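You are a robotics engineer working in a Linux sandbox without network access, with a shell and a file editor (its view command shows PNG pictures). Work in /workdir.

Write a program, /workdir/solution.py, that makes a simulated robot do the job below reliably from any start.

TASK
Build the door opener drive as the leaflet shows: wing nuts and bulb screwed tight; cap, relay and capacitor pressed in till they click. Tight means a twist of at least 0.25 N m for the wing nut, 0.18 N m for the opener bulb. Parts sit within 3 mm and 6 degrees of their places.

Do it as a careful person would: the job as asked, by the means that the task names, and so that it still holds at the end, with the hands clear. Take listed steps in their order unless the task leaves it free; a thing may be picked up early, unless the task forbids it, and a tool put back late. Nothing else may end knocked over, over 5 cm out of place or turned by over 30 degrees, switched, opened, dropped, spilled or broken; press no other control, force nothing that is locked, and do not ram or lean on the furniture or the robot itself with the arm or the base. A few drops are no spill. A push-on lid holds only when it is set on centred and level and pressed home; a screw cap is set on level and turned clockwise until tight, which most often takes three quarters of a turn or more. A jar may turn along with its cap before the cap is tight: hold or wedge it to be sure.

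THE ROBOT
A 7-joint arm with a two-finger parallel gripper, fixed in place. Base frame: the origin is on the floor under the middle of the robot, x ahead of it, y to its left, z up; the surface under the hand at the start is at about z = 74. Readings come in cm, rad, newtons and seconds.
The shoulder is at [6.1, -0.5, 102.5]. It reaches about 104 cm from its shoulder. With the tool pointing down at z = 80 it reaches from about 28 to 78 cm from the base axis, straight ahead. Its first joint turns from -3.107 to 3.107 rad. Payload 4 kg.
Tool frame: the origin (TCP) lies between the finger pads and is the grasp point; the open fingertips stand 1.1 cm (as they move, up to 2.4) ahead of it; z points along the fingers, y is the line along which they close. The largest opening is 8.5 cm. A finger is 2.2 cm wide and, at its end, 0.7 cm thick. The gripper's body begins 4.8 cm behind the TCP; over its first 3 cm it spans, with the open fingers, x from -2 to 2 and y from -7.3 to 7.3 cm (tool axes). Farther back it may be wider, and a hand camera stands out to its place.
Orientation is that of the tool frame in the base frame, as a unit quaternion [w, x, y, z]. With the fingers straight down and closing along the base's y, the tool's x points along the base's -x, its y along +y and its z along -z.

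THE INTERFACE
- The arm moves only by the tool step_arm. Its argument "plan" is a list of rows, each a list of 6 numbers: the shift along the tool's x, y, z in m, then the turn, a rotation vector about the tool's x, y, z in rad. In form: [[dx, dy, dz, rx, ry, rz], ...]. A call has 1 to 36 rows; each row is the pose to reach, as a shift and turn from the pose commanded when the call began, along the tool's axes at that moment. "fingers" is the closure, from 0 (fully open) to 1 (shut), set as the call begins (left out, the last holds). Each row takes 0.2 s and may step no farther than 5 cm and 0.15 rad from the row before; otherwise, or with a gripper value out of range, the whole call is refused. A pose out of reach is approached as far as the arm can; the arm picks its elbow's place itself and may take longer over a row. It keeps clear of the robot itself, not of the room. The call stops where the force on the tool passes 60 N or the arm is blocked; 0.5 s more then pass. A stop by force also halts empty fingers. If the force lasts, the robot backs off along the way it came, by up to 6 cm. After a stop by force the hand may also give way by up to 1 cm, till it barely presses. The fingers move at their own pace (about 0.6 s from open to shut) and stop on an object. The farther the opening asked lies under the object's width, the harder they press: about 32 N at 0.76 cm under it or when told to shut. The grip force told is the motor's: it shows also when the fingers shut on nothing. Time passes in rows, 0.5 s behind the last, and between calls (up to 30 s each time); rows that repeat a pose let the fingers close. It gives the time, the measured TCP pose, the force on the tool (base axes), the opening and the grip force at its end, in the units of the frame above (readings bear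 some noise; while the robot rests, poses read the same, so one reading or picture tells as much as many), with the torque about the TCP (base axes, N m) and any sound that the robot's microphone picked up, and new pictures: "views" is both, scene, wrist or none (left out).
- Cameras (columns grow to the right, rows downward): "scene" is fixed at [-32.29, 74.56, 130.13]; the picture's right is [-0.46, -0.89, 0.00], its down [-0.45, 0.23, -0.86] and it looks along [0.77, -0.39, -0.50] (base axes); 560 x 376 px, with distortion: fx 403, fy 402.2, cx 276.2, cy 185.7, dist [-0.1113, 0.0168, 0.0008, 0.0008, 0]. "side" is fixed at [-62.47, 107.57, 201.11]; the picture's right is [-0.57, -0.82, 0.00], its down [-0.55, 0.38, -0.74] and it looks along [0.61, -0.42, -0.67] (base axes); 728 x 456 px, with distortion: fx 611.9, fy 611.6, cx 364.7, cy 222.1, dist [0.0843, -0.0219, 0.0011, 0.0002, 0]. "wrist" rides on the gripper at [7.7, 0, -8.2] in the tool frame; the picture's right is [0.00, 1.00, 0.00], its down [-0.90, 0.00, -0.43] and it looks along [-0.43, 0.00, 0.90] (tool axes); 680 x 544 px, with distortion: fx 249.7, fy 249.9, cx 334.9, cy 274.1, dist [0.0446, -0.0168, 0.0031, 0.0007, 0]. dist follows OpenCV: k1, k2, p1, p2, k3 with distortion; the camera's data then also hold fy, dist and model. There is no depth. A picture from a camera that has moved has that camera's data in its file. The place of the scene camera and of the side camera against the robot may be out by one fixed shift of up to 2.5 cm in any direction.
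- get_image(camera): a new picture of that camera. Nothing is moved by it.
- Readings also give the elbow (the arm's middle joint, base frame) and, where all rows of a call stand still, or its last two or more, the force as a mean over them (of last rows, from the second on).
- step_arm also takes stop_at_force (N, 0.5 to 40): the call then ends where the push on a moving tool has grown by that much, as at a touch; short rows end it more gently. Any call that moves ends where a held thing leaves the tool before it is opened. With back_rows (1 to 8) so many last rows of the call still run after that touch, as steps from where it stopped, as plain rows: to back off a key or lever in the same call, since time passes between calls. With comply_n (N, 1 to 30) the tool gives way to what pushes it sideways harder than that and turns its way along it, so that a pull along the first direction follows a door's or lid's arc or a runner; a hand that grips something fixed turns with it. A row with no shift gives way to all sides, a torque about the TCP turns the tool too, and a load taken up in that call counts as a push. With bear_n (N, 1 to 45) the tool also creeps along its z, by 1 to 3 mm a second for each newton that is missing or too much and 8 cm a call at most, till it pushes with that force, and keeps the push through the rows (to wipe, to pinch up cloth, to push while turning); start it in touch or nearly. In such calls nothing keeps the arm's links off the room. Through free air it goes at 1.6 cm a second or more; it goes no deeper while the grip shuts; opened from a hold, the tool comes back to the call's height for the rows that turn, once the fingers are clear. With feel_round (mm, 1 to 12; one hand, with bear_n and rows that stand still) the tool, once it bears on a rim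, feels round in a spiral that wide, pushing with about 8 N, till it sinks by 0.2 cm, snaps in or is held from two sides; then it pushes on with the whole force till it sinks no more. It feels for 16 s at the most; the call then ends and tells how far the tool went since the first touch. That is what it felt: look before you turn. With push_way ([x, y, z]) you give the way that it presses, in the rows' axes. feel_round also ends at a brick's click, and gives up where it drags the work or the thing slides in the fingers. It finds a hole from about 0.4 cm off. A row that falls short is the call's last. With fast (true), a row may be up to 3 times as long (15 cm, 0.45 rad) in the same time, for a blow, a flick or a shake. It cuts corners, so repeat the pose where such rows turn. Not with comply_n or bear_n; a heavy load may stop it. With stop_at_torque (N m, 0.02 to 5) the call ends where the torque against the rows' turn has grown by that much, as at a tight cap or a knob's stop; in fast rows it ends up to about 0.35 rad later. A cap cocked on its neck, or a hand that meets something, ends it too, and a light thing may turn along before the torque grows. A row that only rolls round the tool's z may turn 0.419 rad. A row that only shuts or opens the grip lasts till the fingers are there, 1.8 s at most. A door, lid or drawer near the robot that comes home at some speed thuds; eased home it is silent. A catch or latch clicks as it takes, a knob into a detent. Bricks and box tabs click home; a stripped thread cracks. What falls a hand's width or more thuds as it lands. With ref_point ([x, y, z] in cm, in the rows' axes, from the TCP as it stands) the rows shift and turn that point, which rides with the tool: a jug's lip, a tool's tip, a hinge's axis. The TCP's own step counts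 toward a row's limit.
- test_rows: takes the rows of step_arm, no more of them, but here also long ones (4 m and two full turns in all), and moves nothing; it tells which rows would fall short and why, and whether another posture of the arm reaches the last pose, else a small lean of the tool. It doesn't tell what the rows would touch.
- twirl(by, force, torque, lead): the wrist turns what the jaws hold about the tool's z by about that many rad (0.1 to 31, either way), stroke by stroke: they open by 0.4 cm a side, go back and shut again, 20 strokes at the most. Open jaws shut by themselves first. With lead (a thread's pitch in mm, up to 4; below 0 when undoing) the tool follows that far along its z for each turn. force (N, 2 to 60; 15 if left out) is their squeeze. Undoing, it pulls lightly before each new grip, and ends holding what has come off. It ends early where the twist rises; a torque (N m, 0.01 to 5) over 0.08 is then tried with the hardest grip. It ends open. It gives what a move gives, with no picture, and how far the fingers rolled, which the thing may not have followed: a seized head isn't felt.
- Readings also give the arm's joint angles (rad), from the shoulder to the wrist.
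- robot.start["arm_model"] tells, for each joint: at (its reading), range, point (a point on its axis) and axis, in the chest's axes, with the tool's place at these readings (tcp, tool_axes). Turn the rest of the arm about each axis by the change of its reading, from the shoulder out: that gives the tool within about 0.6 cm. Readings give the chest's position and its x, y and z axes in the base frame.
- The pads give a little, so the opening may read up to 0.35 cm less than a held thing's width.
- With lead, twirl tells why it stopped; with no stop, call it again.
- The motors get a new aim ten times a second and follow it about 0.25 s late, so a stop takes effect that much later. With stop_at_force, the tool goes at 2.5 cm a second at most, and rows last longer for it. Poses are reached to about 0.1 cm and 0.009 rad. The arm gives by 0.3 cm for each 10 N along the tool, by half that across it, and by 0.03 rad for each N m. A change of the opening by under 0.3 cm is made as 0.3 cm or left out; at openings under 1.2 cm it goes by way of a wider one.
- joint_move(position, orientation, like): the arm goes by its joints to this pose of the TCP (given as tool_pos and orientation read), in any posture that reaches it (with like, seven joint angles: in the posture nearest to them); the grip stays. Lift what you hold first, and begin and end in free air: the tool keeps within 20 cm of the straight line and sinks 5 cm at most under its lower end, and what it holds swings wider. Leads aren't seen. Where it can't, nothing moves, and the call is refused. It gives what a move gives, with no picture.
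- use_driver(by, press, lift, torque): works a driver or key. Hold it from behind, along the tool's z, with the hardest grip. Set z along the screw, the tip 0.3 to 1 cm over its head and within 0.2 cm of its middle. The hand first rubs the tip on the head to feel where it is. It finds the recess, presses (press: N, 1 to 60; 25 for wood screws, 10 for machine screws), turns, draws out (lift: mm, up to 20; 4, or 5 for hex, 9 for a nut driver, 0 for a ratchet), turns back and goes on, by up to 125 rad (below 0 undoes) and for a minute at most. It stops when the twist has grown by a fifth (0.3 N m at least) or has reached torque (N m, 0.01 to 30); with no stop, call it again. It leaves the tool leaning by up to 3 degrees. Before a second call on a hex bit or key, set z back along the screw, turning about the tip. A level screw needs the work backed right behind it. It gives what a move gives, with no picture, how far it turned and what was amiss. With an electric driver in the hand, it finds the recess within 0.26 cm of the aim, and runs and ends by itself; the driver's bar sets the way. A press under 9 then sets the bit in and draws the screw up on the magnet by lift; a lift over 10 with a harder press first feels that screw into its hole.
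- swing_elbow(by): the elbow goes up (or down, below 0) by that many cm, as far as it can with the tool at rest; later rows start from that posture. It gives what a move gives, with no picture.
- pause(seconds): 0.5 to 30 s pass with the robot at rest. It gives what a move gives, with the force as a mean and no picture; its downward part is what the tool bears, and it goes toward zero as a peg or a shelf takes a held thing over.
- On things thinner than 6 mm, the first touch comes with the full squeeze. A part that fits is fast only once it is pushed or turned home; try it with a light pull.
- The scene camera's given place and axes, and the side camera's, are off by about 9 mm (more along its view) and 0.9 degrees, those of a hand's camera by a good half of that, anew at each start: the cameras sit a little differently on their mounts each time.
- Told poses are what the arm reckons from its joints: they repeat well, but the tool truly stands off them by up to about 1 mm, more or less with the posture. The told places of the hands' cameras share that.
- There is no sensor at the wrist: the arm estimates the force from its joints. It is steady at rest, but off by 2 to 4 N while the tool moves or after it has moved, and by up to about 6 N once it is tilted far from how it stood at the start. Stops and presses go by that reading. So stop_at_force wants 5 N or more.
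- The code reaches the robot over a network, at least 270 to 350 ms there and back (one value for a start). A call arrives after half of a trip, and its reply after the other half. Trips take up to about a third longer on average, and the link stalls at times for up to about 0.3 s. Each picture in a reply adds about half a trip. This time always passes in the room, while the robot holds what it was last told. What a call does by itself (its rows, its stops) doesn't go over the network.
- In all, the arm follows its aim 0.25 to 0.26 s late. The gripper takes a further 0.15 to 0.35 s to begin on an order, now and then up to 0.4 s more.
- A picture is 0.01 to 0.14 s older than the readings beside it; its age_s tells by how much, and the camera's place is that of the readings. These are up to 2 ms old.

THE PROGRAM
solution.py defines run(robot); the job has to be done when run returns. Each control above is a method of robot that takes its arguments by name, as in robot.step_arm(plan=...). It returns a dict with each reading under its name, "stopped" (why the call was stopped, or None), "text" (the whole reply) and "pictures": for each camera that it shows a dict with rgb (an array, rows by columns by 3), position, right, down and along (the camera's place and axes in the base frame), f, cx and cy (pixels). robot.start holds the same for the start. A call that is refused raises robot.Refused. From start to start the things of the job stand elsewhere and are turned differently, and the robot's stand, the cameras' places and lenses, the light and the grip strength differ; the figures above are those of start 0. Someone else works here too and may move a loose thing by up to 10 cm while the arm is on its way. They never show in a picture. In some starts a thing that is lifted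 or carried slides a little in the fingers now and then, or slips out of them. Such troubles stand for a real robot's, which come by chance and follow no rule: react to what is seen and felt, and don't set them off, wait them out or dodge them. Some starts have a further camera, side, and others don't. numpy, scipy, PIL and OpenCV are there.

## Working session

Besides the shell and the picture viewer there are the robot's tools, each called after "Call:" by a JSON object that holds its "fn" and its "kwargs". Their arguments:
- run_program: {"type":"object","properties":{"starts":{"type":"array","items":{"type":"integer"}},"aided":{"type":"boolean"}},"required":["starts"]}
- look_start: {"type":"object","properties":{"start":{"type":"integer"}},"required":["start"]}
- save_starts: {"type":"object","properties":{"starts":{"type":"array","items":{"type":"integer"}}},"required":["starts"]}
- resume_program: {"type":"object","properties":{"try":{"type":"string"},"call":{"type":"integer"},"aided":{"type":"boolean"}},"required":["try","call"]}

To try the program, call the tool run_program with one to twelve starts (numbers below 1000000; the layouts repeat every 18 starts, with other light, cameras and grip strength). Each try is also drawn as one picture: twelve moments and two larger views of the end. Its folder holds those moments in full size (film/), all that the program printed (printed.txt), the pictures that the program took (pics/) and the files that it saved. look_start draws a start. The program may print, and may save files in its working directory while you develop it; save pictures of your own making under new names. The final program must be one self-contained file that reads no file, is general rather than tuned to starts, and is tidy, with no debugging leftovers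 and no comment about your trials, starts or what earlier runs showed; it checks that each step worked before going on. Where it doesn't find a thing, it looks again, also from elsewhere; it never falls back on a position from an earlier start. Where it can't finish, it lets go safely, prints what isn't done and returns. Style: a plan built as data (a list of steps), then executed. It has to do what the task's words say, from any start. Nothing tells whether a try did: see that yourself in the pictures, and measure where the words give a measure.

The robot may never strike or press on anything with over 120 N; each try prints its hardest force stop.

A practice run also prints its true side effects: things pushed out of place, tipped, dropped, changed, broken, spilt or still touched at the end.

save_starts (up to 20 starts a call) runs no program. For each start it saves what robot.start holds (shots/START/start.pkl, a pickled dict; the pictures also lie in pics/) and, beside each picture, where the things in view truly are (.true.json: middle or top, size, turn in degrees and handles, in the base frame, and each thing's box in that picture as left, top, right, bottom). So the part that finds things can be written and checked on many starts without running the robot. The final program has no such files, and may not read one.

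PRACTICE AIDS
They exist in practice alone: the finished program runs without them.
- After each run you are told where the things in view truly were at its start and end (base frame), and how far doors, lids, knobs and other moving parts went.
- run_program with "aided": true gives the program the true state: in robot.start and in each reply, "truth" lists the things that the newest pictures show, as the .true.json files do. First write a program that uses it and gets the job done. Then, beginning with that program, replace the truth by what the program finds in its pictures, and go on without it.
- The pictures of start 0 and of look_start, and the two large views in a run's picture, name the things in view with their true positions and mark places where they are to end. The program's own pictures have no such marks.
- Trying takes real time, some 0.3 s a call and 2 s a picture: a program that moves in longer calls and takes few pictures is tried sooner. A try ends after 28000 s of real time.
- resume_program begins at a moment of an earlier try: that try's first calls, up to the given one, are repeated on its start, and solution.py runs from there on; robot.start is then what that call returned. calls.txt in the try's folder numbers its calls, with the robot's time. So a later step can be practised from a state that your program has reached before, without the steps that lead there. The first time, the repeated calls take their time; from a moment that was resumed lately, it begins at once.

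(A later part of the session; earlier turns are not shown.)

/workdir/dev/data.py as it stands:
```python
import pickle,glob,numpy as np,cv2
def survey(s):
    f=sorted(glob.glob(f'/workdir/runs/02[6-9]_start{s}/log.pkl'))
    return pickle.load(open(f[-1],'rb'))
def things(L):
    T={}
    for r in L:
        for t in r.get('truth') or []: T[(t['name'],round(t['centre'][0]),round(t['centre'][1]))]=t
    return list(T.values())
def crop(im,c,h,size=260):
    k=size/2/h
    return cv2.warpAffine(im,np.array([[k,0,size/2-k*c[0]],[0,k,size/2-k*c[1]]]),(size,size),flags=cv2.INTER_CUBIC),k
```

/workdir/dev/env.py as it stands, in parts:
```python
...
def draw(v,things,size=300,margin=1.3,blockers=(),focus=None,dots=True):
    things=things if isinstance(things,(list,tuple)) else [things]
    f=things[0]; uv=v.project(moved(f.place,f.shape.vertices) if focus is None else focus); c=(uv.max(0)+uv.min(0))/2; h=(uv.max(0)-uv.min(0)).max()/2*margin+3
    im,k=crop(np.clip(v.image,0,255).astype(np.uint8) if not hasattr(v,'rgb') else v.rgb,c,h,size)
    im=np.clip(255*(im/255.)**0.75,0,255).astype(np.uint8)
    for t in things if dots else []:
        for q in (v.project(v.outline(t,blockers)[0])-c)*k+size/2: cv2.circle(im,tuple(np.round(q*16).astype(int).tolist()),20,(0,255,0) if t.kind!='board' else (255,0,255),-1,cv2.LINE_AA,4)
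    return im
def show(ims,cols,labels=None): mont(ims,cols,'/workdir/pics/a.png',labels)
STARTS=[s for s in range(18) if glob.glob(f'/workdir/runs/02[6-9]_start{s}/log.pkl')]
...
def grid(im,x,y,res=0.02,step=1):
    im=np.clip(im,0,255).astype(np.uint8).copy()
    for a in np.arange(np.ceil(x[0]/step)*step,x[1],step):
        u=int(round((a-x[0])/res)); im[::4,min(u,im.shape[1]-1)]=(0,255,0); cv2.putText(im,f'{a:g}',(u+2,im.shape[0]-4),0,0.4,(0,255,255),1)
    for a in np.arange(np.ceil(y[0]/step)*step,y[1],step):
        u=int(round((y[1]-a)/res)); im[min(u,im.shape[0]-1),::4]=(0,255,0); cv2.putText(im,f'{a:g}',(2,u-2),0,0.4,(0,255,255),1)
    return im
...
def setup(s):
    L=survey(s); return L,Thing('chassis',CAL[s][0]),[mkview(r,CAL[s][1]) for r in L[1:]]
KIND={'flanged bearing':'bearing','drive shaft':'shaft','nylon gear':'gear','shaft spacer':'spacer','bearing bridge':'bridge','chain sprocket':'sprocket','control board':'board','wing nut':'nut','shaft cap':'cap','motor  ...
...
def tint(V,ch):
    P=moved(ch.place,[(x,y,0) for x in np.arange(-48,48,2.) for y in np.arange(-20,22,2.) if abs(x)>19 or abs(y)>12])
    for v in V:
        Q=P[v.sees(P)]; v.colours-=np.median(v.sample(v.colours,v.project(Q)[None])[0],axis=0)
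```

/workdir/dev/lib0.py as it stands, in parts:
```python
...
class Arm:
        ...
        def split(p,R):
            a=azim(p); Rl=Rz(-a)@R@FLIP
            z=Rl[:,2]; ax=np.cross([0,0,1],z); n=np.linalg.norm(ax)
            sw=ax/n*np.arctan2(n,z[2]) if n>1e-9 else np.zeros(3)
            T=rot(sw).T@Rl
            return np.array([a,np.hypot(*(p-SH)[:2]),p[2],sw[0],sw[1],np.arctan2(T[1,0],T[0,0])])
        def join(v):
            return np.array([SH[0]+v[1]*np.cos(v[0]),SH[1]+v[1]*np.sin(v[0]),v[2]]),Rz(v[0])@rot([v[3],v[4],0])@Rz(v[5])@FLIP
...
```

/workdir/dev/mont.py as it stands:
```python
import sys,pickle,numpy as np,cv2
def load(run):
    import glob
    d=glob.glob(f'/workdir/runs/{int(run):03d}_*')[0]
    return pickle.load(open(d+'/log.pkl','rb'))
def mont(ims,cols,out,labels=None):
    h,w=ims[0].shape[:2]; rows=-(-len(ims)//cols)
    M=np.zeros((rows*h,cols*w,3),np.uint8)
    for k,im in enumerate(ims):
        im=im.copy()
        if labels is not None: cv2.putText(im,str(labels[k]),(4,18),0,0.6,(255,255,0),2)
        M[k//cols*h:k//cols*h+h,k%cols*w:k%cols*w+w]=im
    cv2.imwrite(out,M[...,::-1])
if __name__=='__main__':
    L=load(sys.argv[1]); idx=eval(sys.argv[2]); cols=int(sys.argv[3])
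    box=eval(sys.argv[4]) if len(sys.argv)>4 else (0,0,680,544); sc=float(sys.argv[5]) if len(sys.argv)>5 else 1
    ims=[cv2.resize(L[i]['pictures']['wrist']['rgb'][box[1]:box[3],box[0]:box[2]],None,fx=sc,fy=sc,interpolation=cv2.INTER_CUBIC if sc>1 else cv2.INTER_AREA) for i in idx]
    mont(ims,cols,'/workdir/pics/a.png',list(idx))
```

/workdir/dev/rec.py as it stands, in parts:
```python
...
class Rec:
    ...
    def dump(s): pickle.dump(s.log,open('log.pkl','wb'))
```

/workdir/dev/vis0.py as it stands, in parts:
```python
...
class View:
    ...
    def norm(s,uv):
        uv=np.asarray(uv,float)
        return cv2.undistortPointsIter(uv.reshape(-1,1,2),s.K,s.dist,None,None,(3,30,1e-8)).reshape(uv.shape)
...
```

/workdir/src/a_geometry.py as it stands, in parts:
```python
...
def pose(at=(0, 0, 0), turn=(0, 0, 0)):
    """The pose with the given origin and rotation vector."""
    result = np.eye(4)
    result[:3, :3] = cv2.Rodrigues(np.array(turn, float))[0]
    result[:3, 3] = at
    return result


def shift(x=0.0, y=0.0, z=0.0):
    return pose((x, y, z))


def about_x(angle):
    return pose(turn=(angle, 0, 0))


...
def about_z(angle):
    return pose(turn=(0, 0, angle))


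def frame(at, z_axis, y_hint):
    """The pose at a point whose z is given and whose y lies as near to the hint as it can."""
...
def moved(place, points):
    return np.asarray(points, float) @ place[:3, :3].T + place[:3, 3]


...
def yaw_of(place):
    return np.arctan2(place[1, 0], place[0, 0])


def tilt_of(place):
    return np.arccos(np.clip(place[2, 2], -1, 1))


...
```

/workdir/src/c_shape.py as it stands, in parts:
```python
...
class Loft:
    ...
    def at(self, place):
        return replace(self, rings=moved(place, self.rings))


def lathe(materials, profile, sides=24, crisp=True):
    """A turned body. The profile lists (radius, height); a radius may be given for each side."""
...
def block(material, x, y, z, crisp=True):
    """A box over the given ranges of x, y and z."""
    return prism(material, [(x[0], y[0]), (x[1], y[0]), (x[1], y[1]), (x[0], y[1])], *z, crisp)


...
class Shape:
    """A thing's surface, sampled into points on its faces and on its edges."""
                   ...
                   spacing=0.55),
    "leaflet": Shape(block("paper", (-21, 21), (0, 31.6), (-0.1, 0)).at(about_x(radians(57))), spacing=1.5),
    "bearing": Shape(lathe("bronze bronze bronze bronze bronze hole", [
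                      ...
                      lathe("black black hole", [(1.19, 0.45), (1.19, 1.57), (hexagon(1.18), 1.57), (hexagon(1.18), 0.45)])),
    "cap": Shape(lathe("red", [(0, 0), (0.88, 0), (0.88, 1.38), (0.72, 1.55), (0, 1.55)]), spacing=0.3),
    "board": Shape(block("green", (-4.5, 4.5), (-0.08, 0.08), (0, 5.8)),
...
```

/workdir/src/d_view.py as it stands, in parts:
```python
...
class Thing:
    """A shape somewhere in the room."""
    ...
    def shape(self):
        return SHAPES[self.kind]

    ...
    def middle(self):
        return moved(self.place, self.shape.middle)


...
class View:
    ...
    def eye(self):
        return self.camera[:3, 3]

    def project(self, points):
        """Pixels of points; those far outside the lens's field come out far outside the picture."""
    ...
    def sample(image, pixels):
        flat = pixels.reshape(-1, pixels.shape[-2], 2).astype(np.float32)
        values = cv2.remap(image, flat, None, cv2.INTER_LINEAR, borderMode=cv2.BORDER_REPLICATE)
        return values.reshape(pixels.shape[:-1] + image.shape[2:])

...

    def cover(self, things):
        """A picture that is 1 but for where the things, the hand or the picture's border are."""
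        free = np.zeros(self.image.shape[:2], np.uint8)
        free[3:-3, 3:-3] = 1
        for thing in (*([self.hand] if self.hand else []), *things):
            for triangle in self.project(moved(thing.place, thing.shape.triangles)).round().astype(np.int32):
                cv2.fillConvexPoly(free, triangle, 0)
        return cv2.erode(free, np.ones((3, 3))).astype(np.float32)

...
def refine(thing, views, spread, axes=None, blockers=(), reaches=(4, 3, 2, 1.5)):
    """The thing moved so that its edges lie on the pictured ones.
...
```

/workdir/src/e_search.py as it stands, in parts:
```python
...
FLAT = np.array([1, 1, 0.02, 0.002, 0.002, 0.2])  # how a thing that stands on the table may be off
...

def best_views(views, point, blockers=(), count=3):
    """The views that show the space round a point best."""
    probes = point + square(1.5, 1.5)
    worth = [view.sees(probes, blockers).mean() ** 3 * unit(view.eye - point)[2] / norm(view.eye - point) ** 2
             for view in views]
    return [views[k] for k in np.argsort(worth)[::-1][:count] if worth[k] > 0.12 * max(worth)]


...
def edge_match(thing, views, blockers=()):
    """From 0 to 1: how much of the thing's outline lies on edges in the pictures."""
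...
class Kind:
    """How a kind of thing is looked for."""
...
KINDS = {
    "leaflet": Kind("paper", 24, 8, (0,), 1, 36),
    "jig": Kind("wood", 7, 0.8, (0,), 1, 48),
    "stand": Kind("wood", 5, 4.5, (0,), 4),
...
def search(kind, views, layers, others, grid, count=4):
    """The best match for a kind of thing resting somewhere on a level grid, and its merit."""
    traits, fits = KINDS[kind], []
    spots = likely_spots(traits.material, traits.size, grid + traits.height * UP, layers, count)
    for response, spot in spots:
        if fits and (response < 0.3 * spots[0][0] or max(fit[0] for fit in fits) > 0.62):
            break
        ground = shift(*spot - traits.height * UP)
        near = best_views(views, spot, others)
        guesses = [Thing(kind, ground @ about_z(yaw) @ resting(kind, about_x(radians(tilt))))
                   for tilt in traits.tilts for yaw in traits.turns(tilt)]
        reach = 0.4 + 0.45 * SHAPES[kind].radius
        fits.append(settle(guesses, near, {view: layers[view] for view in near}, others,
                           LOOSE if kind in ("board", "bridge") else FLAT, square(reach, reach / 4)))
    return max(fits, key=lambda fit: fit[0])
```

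View /workdir/pics/a.png

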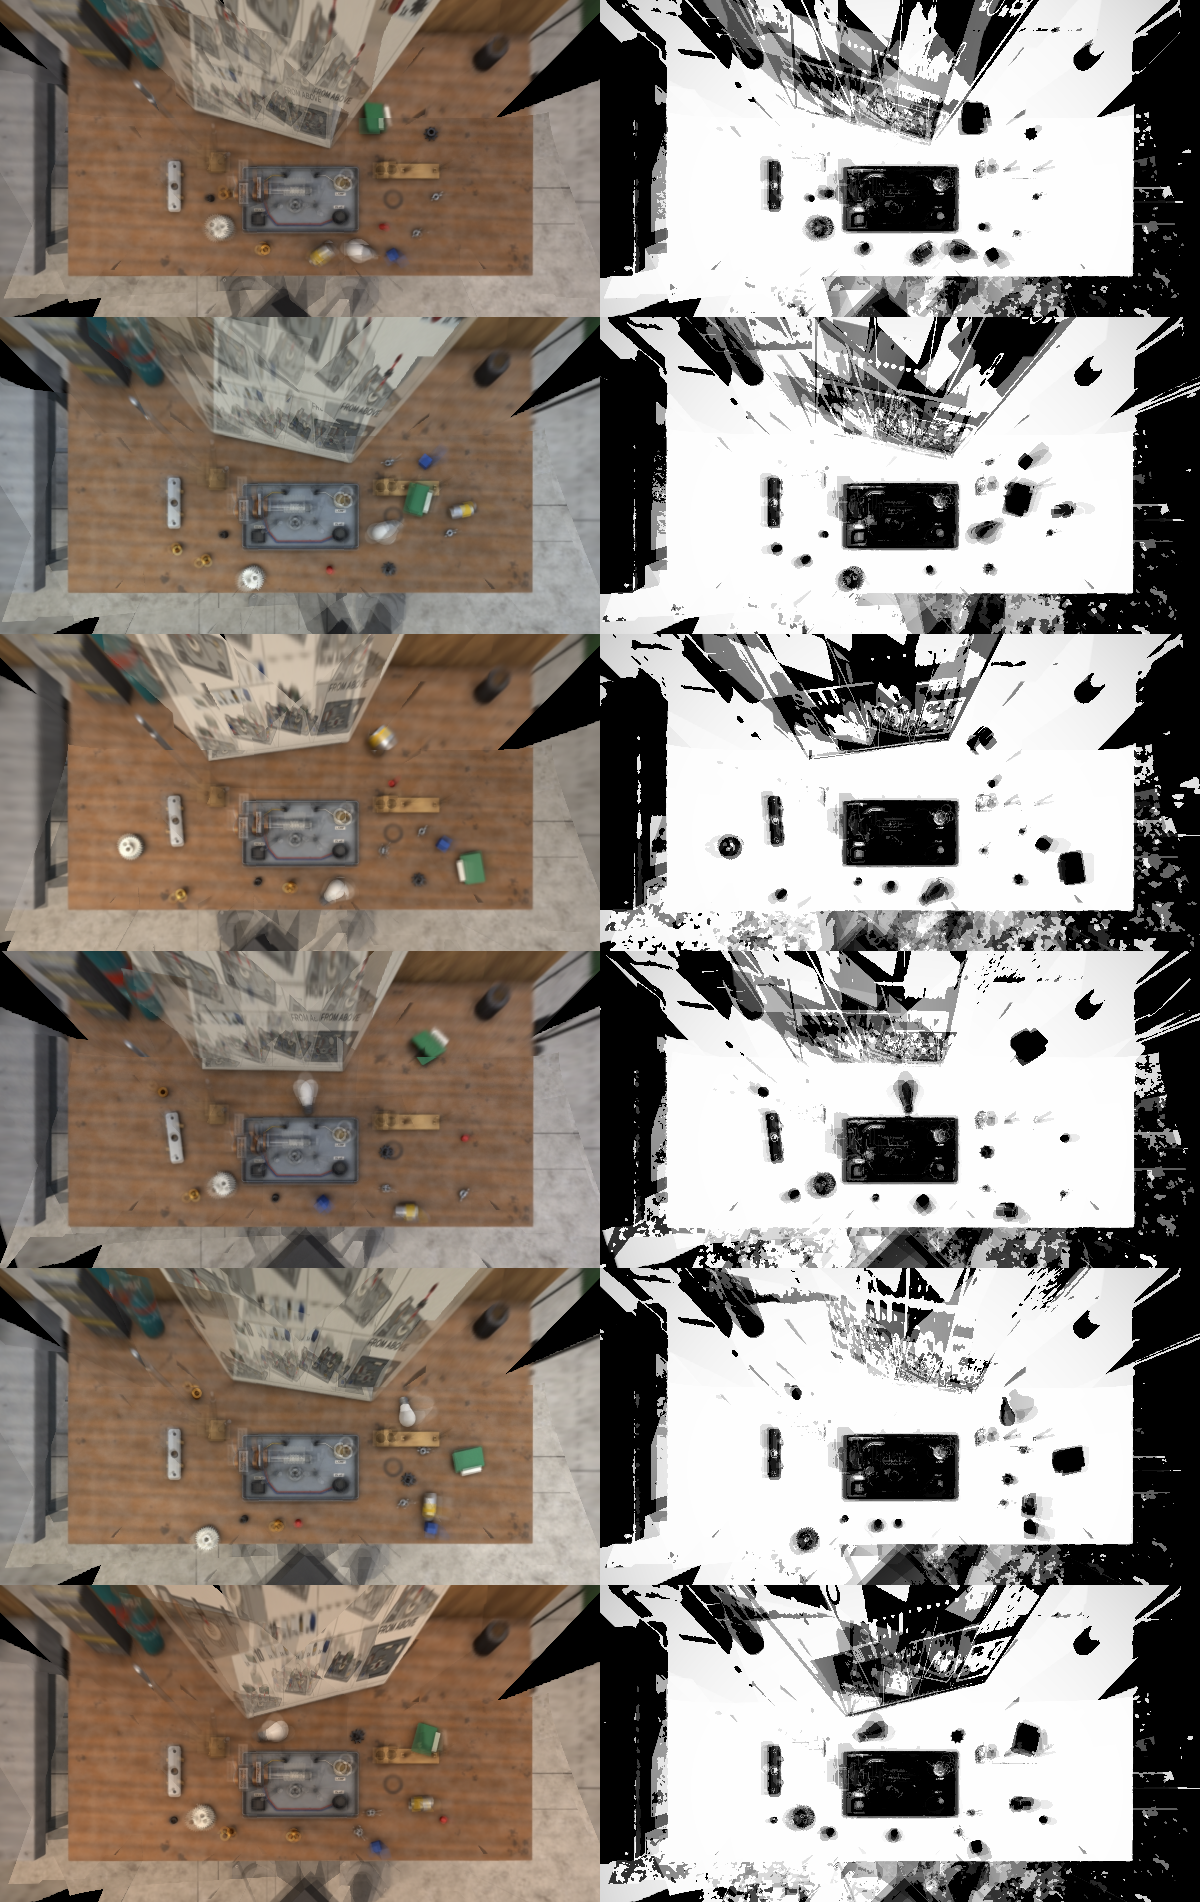

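```bash
cd /workdir; python3 - <<'E'
s=open('src/e_search.py').read()
s=s.replace('''    "leaflet": Kind("paper", 24, 8, (0,), 1, 36),
''','')
s=s.replace('''def best_views(''','''def level_grid(place, x, y, cell=0.5):
    """Points that cover the given ranges of x and y in a frame, in rows and columns."""
    xs, ys = np.meshgrid(np.arange(*x, cell), np.arange(*y, cell))
    return moved(place, np.dstack([xs, ys, 0 * xs]))


def best_views(''')
s+='''

def band(x, y, width):
    """Four rectangles that line the rectangle from the origin to (+-x, +-y), inside it if the width is negative."""
    return [((-x, x), (y, y + width)), ((-x, x), (-y, -y - width)), ((x, x + width), (-y, y)), ((-x, -x - width), (-y, y))]


# The big things stand out as cool rectangles beside warm ones, the table top being the warm colour.
PATTERNS = {
    "chassis": (band(16.5, 9.5, -5), band(16.5, 9.5, 3)),
    "table": ([((-70, 70), (-3, 0)), ((-74, -70), (0, 40)), ((70, 74), (0, 40))],
              [((-70, 70), (0, 3)), ((-70, -66), (0, 40)), ((66, 70), (0, 40))]),
    "leaflet": ([((-21, 21), (0, 3))], [((-21, 21), (-2.5, 0)), ((-25, -21), (-1, 2)), ((21, 25), (-1, 2))]),
}


def pattern_scores(kind, views, blockers, grid, yaws):
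    """How strongly a kind's pattern shows at each yaw (against the grid's rows) and cell of a level grid."""
    moments, cell = np.zeros(grid.shape, np.float32), norm(grid[0, 1] - grid[0, 0])
    for view in views:
        warmth, seen = np.moveaxis(view.sample(np.dstack([view.colours[..., 1], view.cover(blockers)]), view.project(grid)), -1, 0)
        moments += (seen * (40 / norm(grid - view.eye, axis=2)) ** 4)[..., None] * warmth[..., None] ** np.arange(3)
    moments /= moments[..., :1] + 1e-4
    half = int(abs(np.vstack(PATTERNS[kind])).max() * 1.2 / cell)
    scores = []
    for yaw in yaws:
        shares, means, spreads = [], [], []
        for rectangles in PATTERNS[kind]:
            kernel = np.zeros((2 * half + 1, 2 * half + 1), np.float32)
            for (x0, x1), (y0, y1) in rectangles:
                outline = moved(about_z(yaw), [(x0, y0, 0), (x1, y0, 0), (x1, y1, 0), (x0, y1, 0)])[:, :2] / cell + half
                cv2.fillConvexPoly(kernel, outline.round().astype(np.int32), 1)
            share, first, second = cv2.split(cv2.filter2D(moments, -1, kernel / kernel.sum(), borderType=cv2.BORDER_CONSTANT))
            shares.append(np.maximum(share, 1e-3))
            means.append(first / shares[-1])
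            spreads.append(np.maximum(second / shares[-1] - means[-1] ** 2, 0))
        scores.append((means[1] - means[0]) / np.sqrt(sum(spreads) + 0.01) * np.minimum(*shares))
    return np.array(scores)


def best_cell(scores, grid, yaws):
    turn, row, column = np.unravel_index(scores.argmax(), scores.shape)
    return frame(grid[row, column], UP, grid[1, 0] - grid[0, 0]) @ about_z(yaws[turn])
'''
open('src/e_search.py','w').write(s)
s=open('src/c_shape.py').read()
s=s.replace('''    "leaflet": Shape(''','''    "table": Shape(block("table", (-70, 70), (0, 75), (-0.05, 0)), spacing=3),
    "leaflet": Shape(''')
open('src/c_shape.py','w').write(s)
E
cat > /tmp/a.py <<'E'
exec(open('/workdir/dev/env.py').read())
ims=[];cases=[]
for s in STARTS:
    t0=time.time()
    L,ch,V=setup(s); V=[V[i] for i in (0,1,2,7,8)]; T=things(L)
    G=level_grid(ch.place,(-100,100),(-45,45)); yaws=np.radians(np.arange(-12,13,2))
    sc=pattern_scores('table',V,[ch],G,yaws); tb=Thing('table',best_cell(sc,G,yaws)); a=inv(ch.place)@tb.place
    tb=refine(tb,V,FLAT,reaches=(8,5,3,2),blockers=[ch]); b=inv(ch.place)@tb.place
    G=level_grid(tb.place,(-62,62),(2,72)); yaws=np.radians(np.arange(-45,46,2.5))
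    sl=pattern_scores('leaflet',V,[ch],G,yaws); lf=Thing('leaflet',best_cell(sl,G,yaws)); c=inv(ch.place)@lf.place
    lf=refine(lf,V,FLAT,reaches=(8,5,3,2),blockers=[ch]); d=inv(ch.place)@lf.place
    t=[t for t in T if t['name']=='leaflet'][0]; e=inv(pose(t['centre'],(0,0,radians(t['yaw']))))@lf.place
    f=lambda m:f'({m[0,3]:.1f},{m[1,3]:.1f},{np.degrees(yaw_of(m)):.1f})'
    print(s,f'{time.time()-t0:.1f}s',sc.max().round(1),f(a),f(b),sl.max().round(1),f(c),f(d),f(e),round(edge_match(lf,V),2),round(edge_match(tb,V),2))
    if s<4: ims+=[draw(v,lf,400,1.0) for v in setup(s)[2][3:7]]
show(ims,4)
E
python3 /tmp/a.py
```

```text
0 1.4s 2.0 (-0.0,-23.0,0.0) (-0.2,-22.9,0.1) 1.9 (-11.8,21.1,-14.9) (-11.9,21.2,-16.1) (-0.6,-9.5,-0.1) 0.65 0.69
1 1.3s 1.9 (0.0,-23.0,0.0) (-0.1,-22.9,0.0) 1.9 (-5.6,20.6,-12.5) (-5.8,20.6,-12.7) (-0.4,-9.4,-0.7) 0.67 0.7
2 1.2s 1.8 (-0.0,-23.0,0.0) (-0.3,-22.9,0.1) 1.8 (11.2,20.1,2.6) (11.7,20.4,4.2) (0.4,-9.4,0.3) 0.72 0.68
3 1.2s 2.0 (0.0,-23.0,-0.0) (-0.2,-22.9,0.1) 1.2 (4.3,-9.4,0.1) (4.3,-9.4,0.0) (6.3,-44.8,-7.9) 0.3 0.73
4 1.2s 2.0 (-0.0,-23.0,0.0) (-0.1,-22.9,0.0) 1.1 (-0.6,-9.4,0.0) (-0.8,-9.4,0.1) (7.7,-44.0,10.0) 0.31 0.81
5 1.3s 1.8 (0.5,-23.0,-0.0) (0.7,-22.8,-0.0) 1.1 (-1.8,-9.3,-0.0) (-1.8,-9.4,-0.0) (18.0,-41.2,14.2) 0.3 0.66
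6 1.3s 2.0 (-0.0,-23.0,0.0) (-0.2,-22.9,0.1) 1.6 (-6.7,25.1,-9.9) (-7.0,25.1,-10.2) (-0.3,-9.4,-0.2) 0.8 0.76
7 1.3s 1.8 (-0.0,-23.0,0.0) (-0.2,-22.9,0.1) 1.7 (2.7,18.6,10.1) (3.3,19.0,11.2) (0.2,-9.4,0.1) 0.67 0.71
8 1.3s 2.0 (0.0,-23.0,-0.0) (-0.1,-22.9,0.1) 1.8 (-3.2,20.6,5.1) (-3.6,20.5,5.8) (-0.1,-9.5,-0.2) 0.72 0.68
9 1.3s 2.0 (0.0,-23.0,-0.0) (-0.2,-22.9,0.1) 1.8 (-8.3,24.1,0.1) (-8.7,24.1,-1.1) (-0.3,-9.4,-0.1) 0.77 0.74
10 1.3s 2.0 (0.0,-23.0,0.0) (-0.1,-22.9,0.0) 1.8 (8.4,22.1,2.5) (9.0,22.3,3.9) (0.4,-9.4,-0.1) 0.74 0.73
11 1.3s 1.8 (0.0,-23.0,-0.0) (-0.4,-22.9,0.1) 1.7 (1.5,20.6,0.1) (1.6,20.3,1.3) (0.1,-9.6,0.3) 0.72 0.68
13 1.2s 1.8 (0.0,-23.0,0.0) (-0.3,-22.9,0.1) 1.5 (0.6,23.1,-9.9) (0.4,23.1,-9.0) (-0.1,-9.4,0.0) 0.76 0.71
14 1.3s 1.9 (-0.0,-23.0,0.0) (-0.2,-22.9,0.1) 1.5 (-6.3,20.1,-17.4) (-6.7,20.3,-17.9) (0.3,-9.3,0.0) 0.53 0.7
15 1.2s 1.8 (0.0,-23.0,0.0) (-0.4,-22.9,0.1) 1.3 (4.6,-9.4,0.1) (4.4,-9.3,0.3) (-8.1,-42.8,-13.8) 0.3 0.7
17 1.3s 2.0 (0.0,-23.0,0.0) (-0.2,-22.9,0.1) 1.2 (-0.3,22.6,2.6) (0.2,22.8,3.6) (-0.6,-9.6,-0.3) 0.78 0.71
```

View /workdir/pics/a.png

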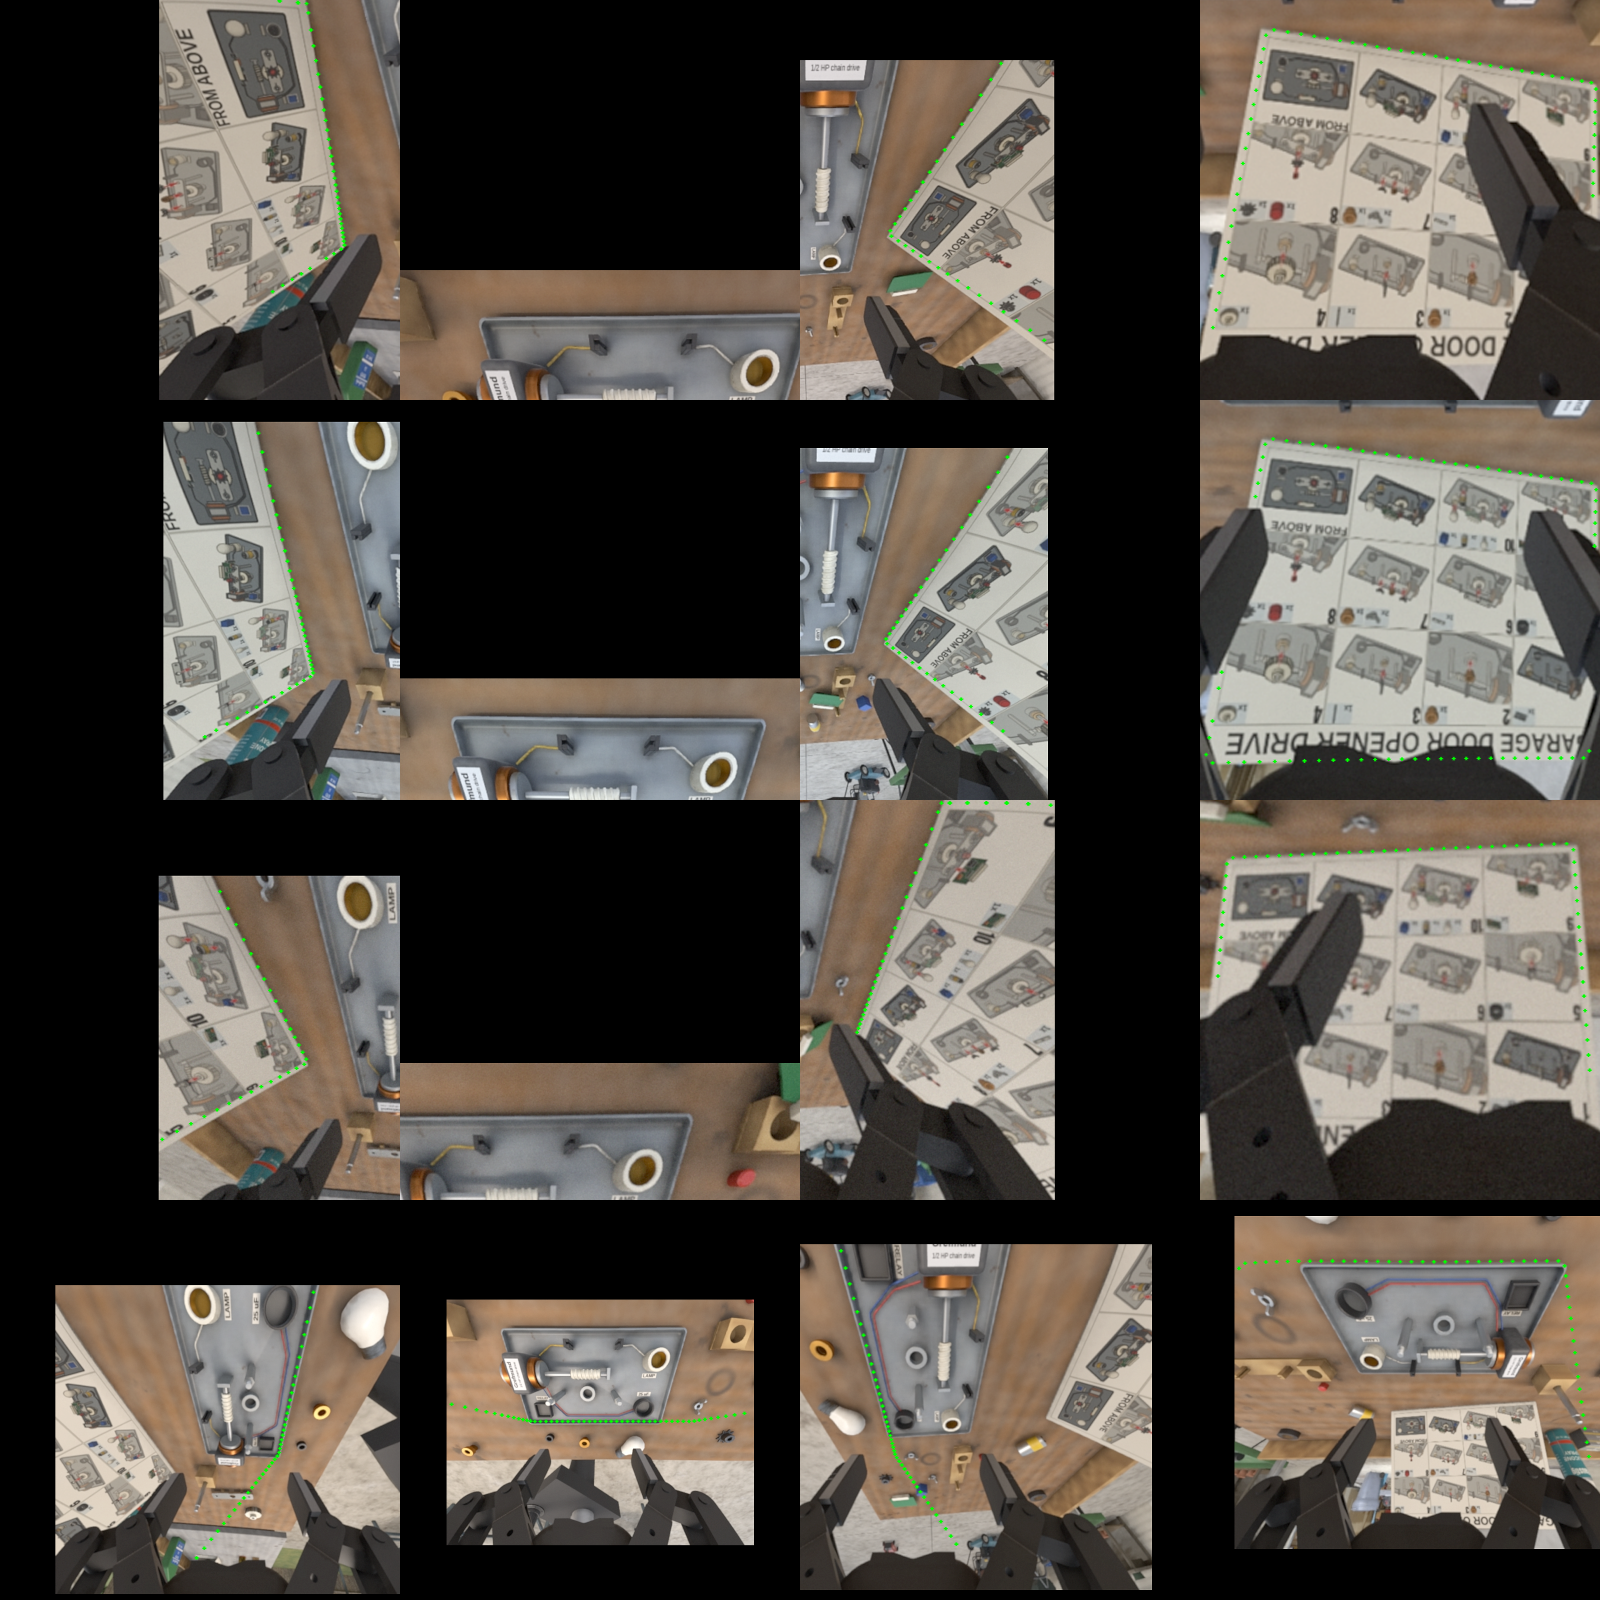

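```bash
cd /workdir; python3 - <<'E'
s=open('src/c_shape.py').read()
s=s.replace('''    "table": Shape(block("table", (-70, 70), (0, 75), (-0.05, 0)), spacing=3),
    "leaflet": Shape(block("paper", (-21, 21), (0, 31.6), (-0.1, 0)).at(about_x(radians(57))), spacing=1.5),
''','''    "floor": Shape(block("grey", (-16.2, 16.2), (-9.2, 9.2), (0, 0.4), crisp=False), spacing=1),
    "table": Shape(block("table", (-70, 70), (0, 75), (-0.05, 0)), spacing=3),
    "leaflet": Shape(block("paper", (-21.3, 21.3), (0, 31.6), (-0.1, 0)).at(about_x(radians(57))), spacing=1.2),
''')
open('src/c_shape.py','w').write(s)
E
cat > /tmp/s.py <<'E'
exec(open('/workdir/dev/env.py').read())
ims=[];lab=[];OUT={}
for s in eval(sys.argv[1]):
    t0=time.time(); L,ch,V=setup(s); V=V[:9]; tint(V,ch); T=things(L)
    others=[ch,Thing('floor',ch.place)]; H=[V[i] for i in (0,1,2,7,8)]
    G=level_grid(ch.place,(-100,100),(-45,45)); yaws=np.radians(np.arange(-12,13,2))
    tb=refine(Thing('table',best_cell(pattern_scores('table',H,others,G,yaws),G,yaws)),H,FLAT,reaches=(8,5,3,2),blockers=[ch])
    G=level_grid(tb.place,(-62,62),(2,72)); yaws=np.radians(np.arange(-45,46,2.5))
    lf=refine(Thing('leaflet',best_cell(pattern_scores('leaflet',H,others,G,yaws),G,yaws)),V,FLAT,reaches=(8,5,3,2),blockers=[ch]); others.append(lf)
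    t=[t for t in T if t['name']=='leaflet'][0]; e=inv(pose(t['centre'],(0,0,radians(t['yaw']))))@lf.place
    line=[f'leaf {e[:2,3].round(1)}']
    G=level_grid(tb.place,(-62,62),(1,60))
    layers={v:np.dstack([v.colours,v.cover(others)]) for v in V}
    for kind in 'board gear bulb capacitor relay cap bearing bearing bridge jig stand sprocket nut nut spacer'.split():
        t1=time.time(); m,th=search(kind,V,layers,others,G)
        c=[t for t in T if KIND.get(t['name'],t['name'])==kind]
        ref=[t['centre'][:2] for t in c] or [moved(ch.place,{'jig':(32.05,8.5,0),'stand':(-25,10.5,0)}.get(kind,(0,0,0)))[:2]]
        e=min(norm(th.middle[:2]-r) for r in ref); tl=round(np.degrees(tilt_of(th.place)))
        line.append(f'{m:.2f}'+(f' {kind} {th.parts[0]:.2f}/{th.parts[1]:.2f} e{e:.2f} t{tl} <<<<' if e>0.45 or abs(tl-(c[0]['tilt'] if c else 0))>5 or m<0.5 else ''))
        ims.append(draw(best_views(V,th.middle,others)[0],th,120)); lab.append(s if kind=='board' else '')
        others.append(th)
        if kind=='stand': others.append(Thing('shaft',th.place@shift(z=0.5)))
        for v in V: layers[v][...,3]*=v.cover(others[-2:])
    OUT[s]=[(o.kind,o.place) for o in others+[tb]]
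    print(s,f'{time.time()-t0:.1f}s',' '.join(line))
show(ims,15,lab); pickle.dump(OUT,open('/workdir/dev/found.pkl','wb'))
E
python3 /tmp/s.py STARTS
```

```text
0 9.7s leaf [-0.4 -9.5] 0.81 0.76 0.82 0.60 0.84 0.78 cap 0.99/0.57 e0.14 t180 <<<< 0.82 0.81 0.63 bridge 0.70/0.56 e50.04 t12 <<<< 0.74 0.63 0.62 0.74 0.79 0.74Traceback (most recent call last):
  File "/tmp/s.py", line 15, in <module>
    t1=time.time(); m,th=search(kind,V,layers,others,G)
                         ~~~~~~^^^^^^^^^^^^^^^^^^^^^^^^
  File "/workdir/src/e_search.py", line 163, in search
    fits.append(settle(guesses, near, {view: layers[view] for view in near}, others,
                ~~~~~~^^^^^^^^^^^^^^^^^^^^^^^^^^^^^^^^^^^^^^^^^^^^^^^^^^^^^^^^^^^^^^
                       LOOSE if kind in ("board", "bridge") else FLAT, square(reach, reach / 4)))
                       ^^^^^^^^^^^^^^^^^^^^^^^^^^^^^^^^^^^^^^^^^^^^^^^^^^^^^^^^^^^^^^^^^^^^^^^^^
  File "/workdir/src/e_search.py", line 92, in settle
    thing = refine(guess, views, spread, blockers=blockers)
  File "/workdir/src/d_view.py", line 166, in refine
    points, pulls, offsets, weights = map(np.concatenate, zip(
    ^^^^^^^^^^^^^^^^^^^^^^^^^^^^^^^
ValueError: not enough values to unpack (expected 4, got 0)
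```

```bash
cd /workdir; python3 - <<'E'
s=open('src/d_view.py').read()
s=s.replace('''    def cover(self, things):
        """A picture that is 1 but for where the things, the hand or the picture's border are."""
        free = np.zeros(self.image.shape[:2], np.uint8)
        free[3:-3, 3:-3] = 1
''','''    def onto(self, slab):
        """Which pixels look onto the top of a level slab, were nothing in the way."""
        height, width = self.image.shape[:2]
        coarse = np.dstack(np.meshgrid(np.arange(3.5, width, 8), np.arange(3.5, height, 8)))
        rays = cv2.undistortPoints(((coarse - self.centre) / self.focal).reshape(-1, 1, 2), np.eye(3), self.bend)
        camera = inv(slab.place) @ self.camera
        rays = np.column_stack([rays[:, 0], np.ones(len(rays))]) @ camera[:3, :3].T
        spots = camera[:2, 3] + rays[:, :2] * camera[2, 3] / np.maximum(-rays[:, 2:], 1e-3)
        beyond = (abs(spots - slab.shape.middle[:2]) - np.ptp(slab.shape.vertices[:, :2], axis=0) / 2).max(axis=1)
        return cv2.resize(np.clip(beyond, -4, 4).reshape(coarse.shape[:2]), (width, height)) < -0.2

    def cover(self, things, slab=None):
        """A picture that is 1 but for where the things, the hand or the picture's border are, or the slab is not."""
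        free = np.zeros(self.image.shape[:2], np.uint8)
        free[3:-3, 3:-3] = self.onto(slab)[3:-3, 3:-3] if slab else 1
''')
open('src/d_view.py','w').write(s)
s=open('src/c_shape.py').read()
s=s.replace('''lathe("red", [(0, 0), (0.88, 0), (0.88, 1.38), (0.72, 1.55), (0, 1.55)])''','''lathe("hole red red red red", [(0.45, 1.1), (0.45, 0), (0.88, 0), (0.88, 1.38), (0.72, 1.55), (0, 1.55)])''')
open('src/c_shape.py','w').write(s)
s=open('src/e_search.py').read()
s=s.replace('''        near = best_views(views, spot, others)
''','''        near = best_views(views, spot, others) or views[-1:]
''')
open('src/e_search.py','w').write(s)
E
sed -i 's/v.cover(others)\]) for v in V}/v.cover(others,tb)]) for v in V}/' /tmp/s.py
python3 /tmp/s.py STARTS
```

```text
0 9.5s leaf [-0.4 -9.5] 0.81 0.76 0.82 0.60 0.84 0.78 0.82 0.81 0.63 bridge 0.70/0.56 e50.04 t12 <<<< 0.74 0.63 0.62 0.74 0.79 0.74
1 7.9s leaf [ 0.  -9.4] 0.87 0.76 0.79 0.62 0.86 0.72 cap 0.93/0.51 e0.11 t90 <<<< 0.80 0.78 0.84 0.69 0.61 0.63 0.71 0.76 0.75
2 8.6s leaf [ 0.1 -9.4] 0.79 0.75 0.81 0.58 0.85 0.77 0.80 0.77 0.83 0.64 0.61 0.67 sprocket 0.89/0.45 e0.46 t0 <<<< 0.76 0.71 0.66
3 7.2s leaf [ 0.3 -9.4] 0.87 0.74 0.76 0.58 0.85 0.77 0.78 0.74 0.64 bridge 0.77/0.51 e1.11 t2 <<<< 0.74 0.63 0.63 0.72 0.78 0.67
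4 7.0s leaf [-0.6 -9. ] 0.89 0.74 0.81 0.61 0.85 0.80 0.81 0.80 0.85 0.72 0.62 0.66 0.76 0.75 0.81
5 6.8s leaf [-0.3 -9.8] 0.86 0.83 0.70 0.64 0.85 0.79 0.75 0.84 0.67 bridge 0.58/0.76 e53.46 t13 <<<< 0.72 0.60 0.71 0.74 0.71 0.77
6 8.0s leaf [-0.  -9.4] 0.90 0.78 0.84 0.69 0.87 0.80 0.83 0.80 0.70 bridge 0.87/0.53 e0.30 t11 <<<< 0.74 0.64 0.72 0.78 0.57 nut 0.55/0.58 e0.51 t0 <<<< 0.78
7 7.0s leaf [ 0.4 -9.4] 0.87 0.72 0.66 bulb 0.83/0.49 e0.67 t80 <<<< 0.66 0.86 0.77 0.74 0.82 0.84 0.74 0.59 0.63 0.72 0.72 0.70
8 7.5s leaf [ 0.2 -9.5] 0.88 0.74 0.81 0.59 0.85 0.75 0.80 0.82 0.84 0.73 0.63 0.73 0.74 0.72 0.68
9 9.3s leaf [ 0.1 -9.4] 0.73 0.74 0.80 0.59 0.84 0.79 0.79 0.74 0.83 0.74 0.61 0.59 0.69 0.76 0.75
10 7.7s leaf [ 0.3 -9.4] 0.77 0.73 0.77 0.60 0.85 0.77 0.78 0.79 0.77 bridge 0.88/0.66 e0.20 t14 <<<< 0.69 0.60 0.66 0.72 0.71 0.67
11 8.1s leaf [ 0.4 -9.6] 0.87 0.79 0.77 0.63 0.76 0.80 0.79 0.80 0.85 0.74 0.62 0.66 0.76 0.76 0.76
13 7.4s leaf [ 0.2 -9.4] 0.89 0.76 0.76 0.66 0.85 0.81 0.79 0.82 0.71 0.75 0.62 0.64 0.77 0.79 0.69
14 7.4s leaf [ 0.1 -9.3] 0.82 0.79 0.76 0.60 0.86 0.76 cap 0.98/0.54 e0.05 t90 <<<< 0.74 0.77 0.68 bridge 0.85/0.51 e55.64 t31 <<<< 0.72 0.61 0.69 0.70 0.75 0.68
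15 8.3s leaf [ 0.8 -9.5] 0.67 board 0.87/0.47 e0.52 t96 <<<< 0.79 0.80 0.64 0.82 0.80 0.84 0.83 0.85 0.72 0.65 0.71 0.77 0.78 0.76
17 8.1s leaf [-0.1 -9.6] 0.87 0.71 0.82 0.56 0.83 0.78 cap 0.99/0.56 e0.08 t90 <<<< 0.82 0.80 0.84 0.75 0.64 0.68 0.73 0.76 0.76
```

```bash
cd /workdir; cat > /tmp/a.py <<'E'
exec(open('/workdir/dev/env.py').read())
F=pickle.load(open('/workdir/dev/found.pkl','rb')); ims=[]
for s,kind in ((0,'bridge'),(5,'bridge'),(14,'bridge'),(3,'bridge'),(7,'bulb'),(6,'nut')):
    L,ch,V=setup(s); th=[Thing(*f) for f in F[s] if f[0]==kind][-1]; print(moved(inv(ch.place),th.middle))
    W=best_views(V[:9],th.middle,[ch]); ims+=[draw(v,th,240,2) for v in (W*3)[:3]]
show(ims,6)
E
python3 /tmp/a.py
```

```text
[ 9.07  22.621  0.485]
[ 9.348 30.347  0.547]
[14.296 24.055  0.455]
[-37.032   2.83    1.255]
[33.95  25.053  2.007]
[30.694 26.145  1.012]
```

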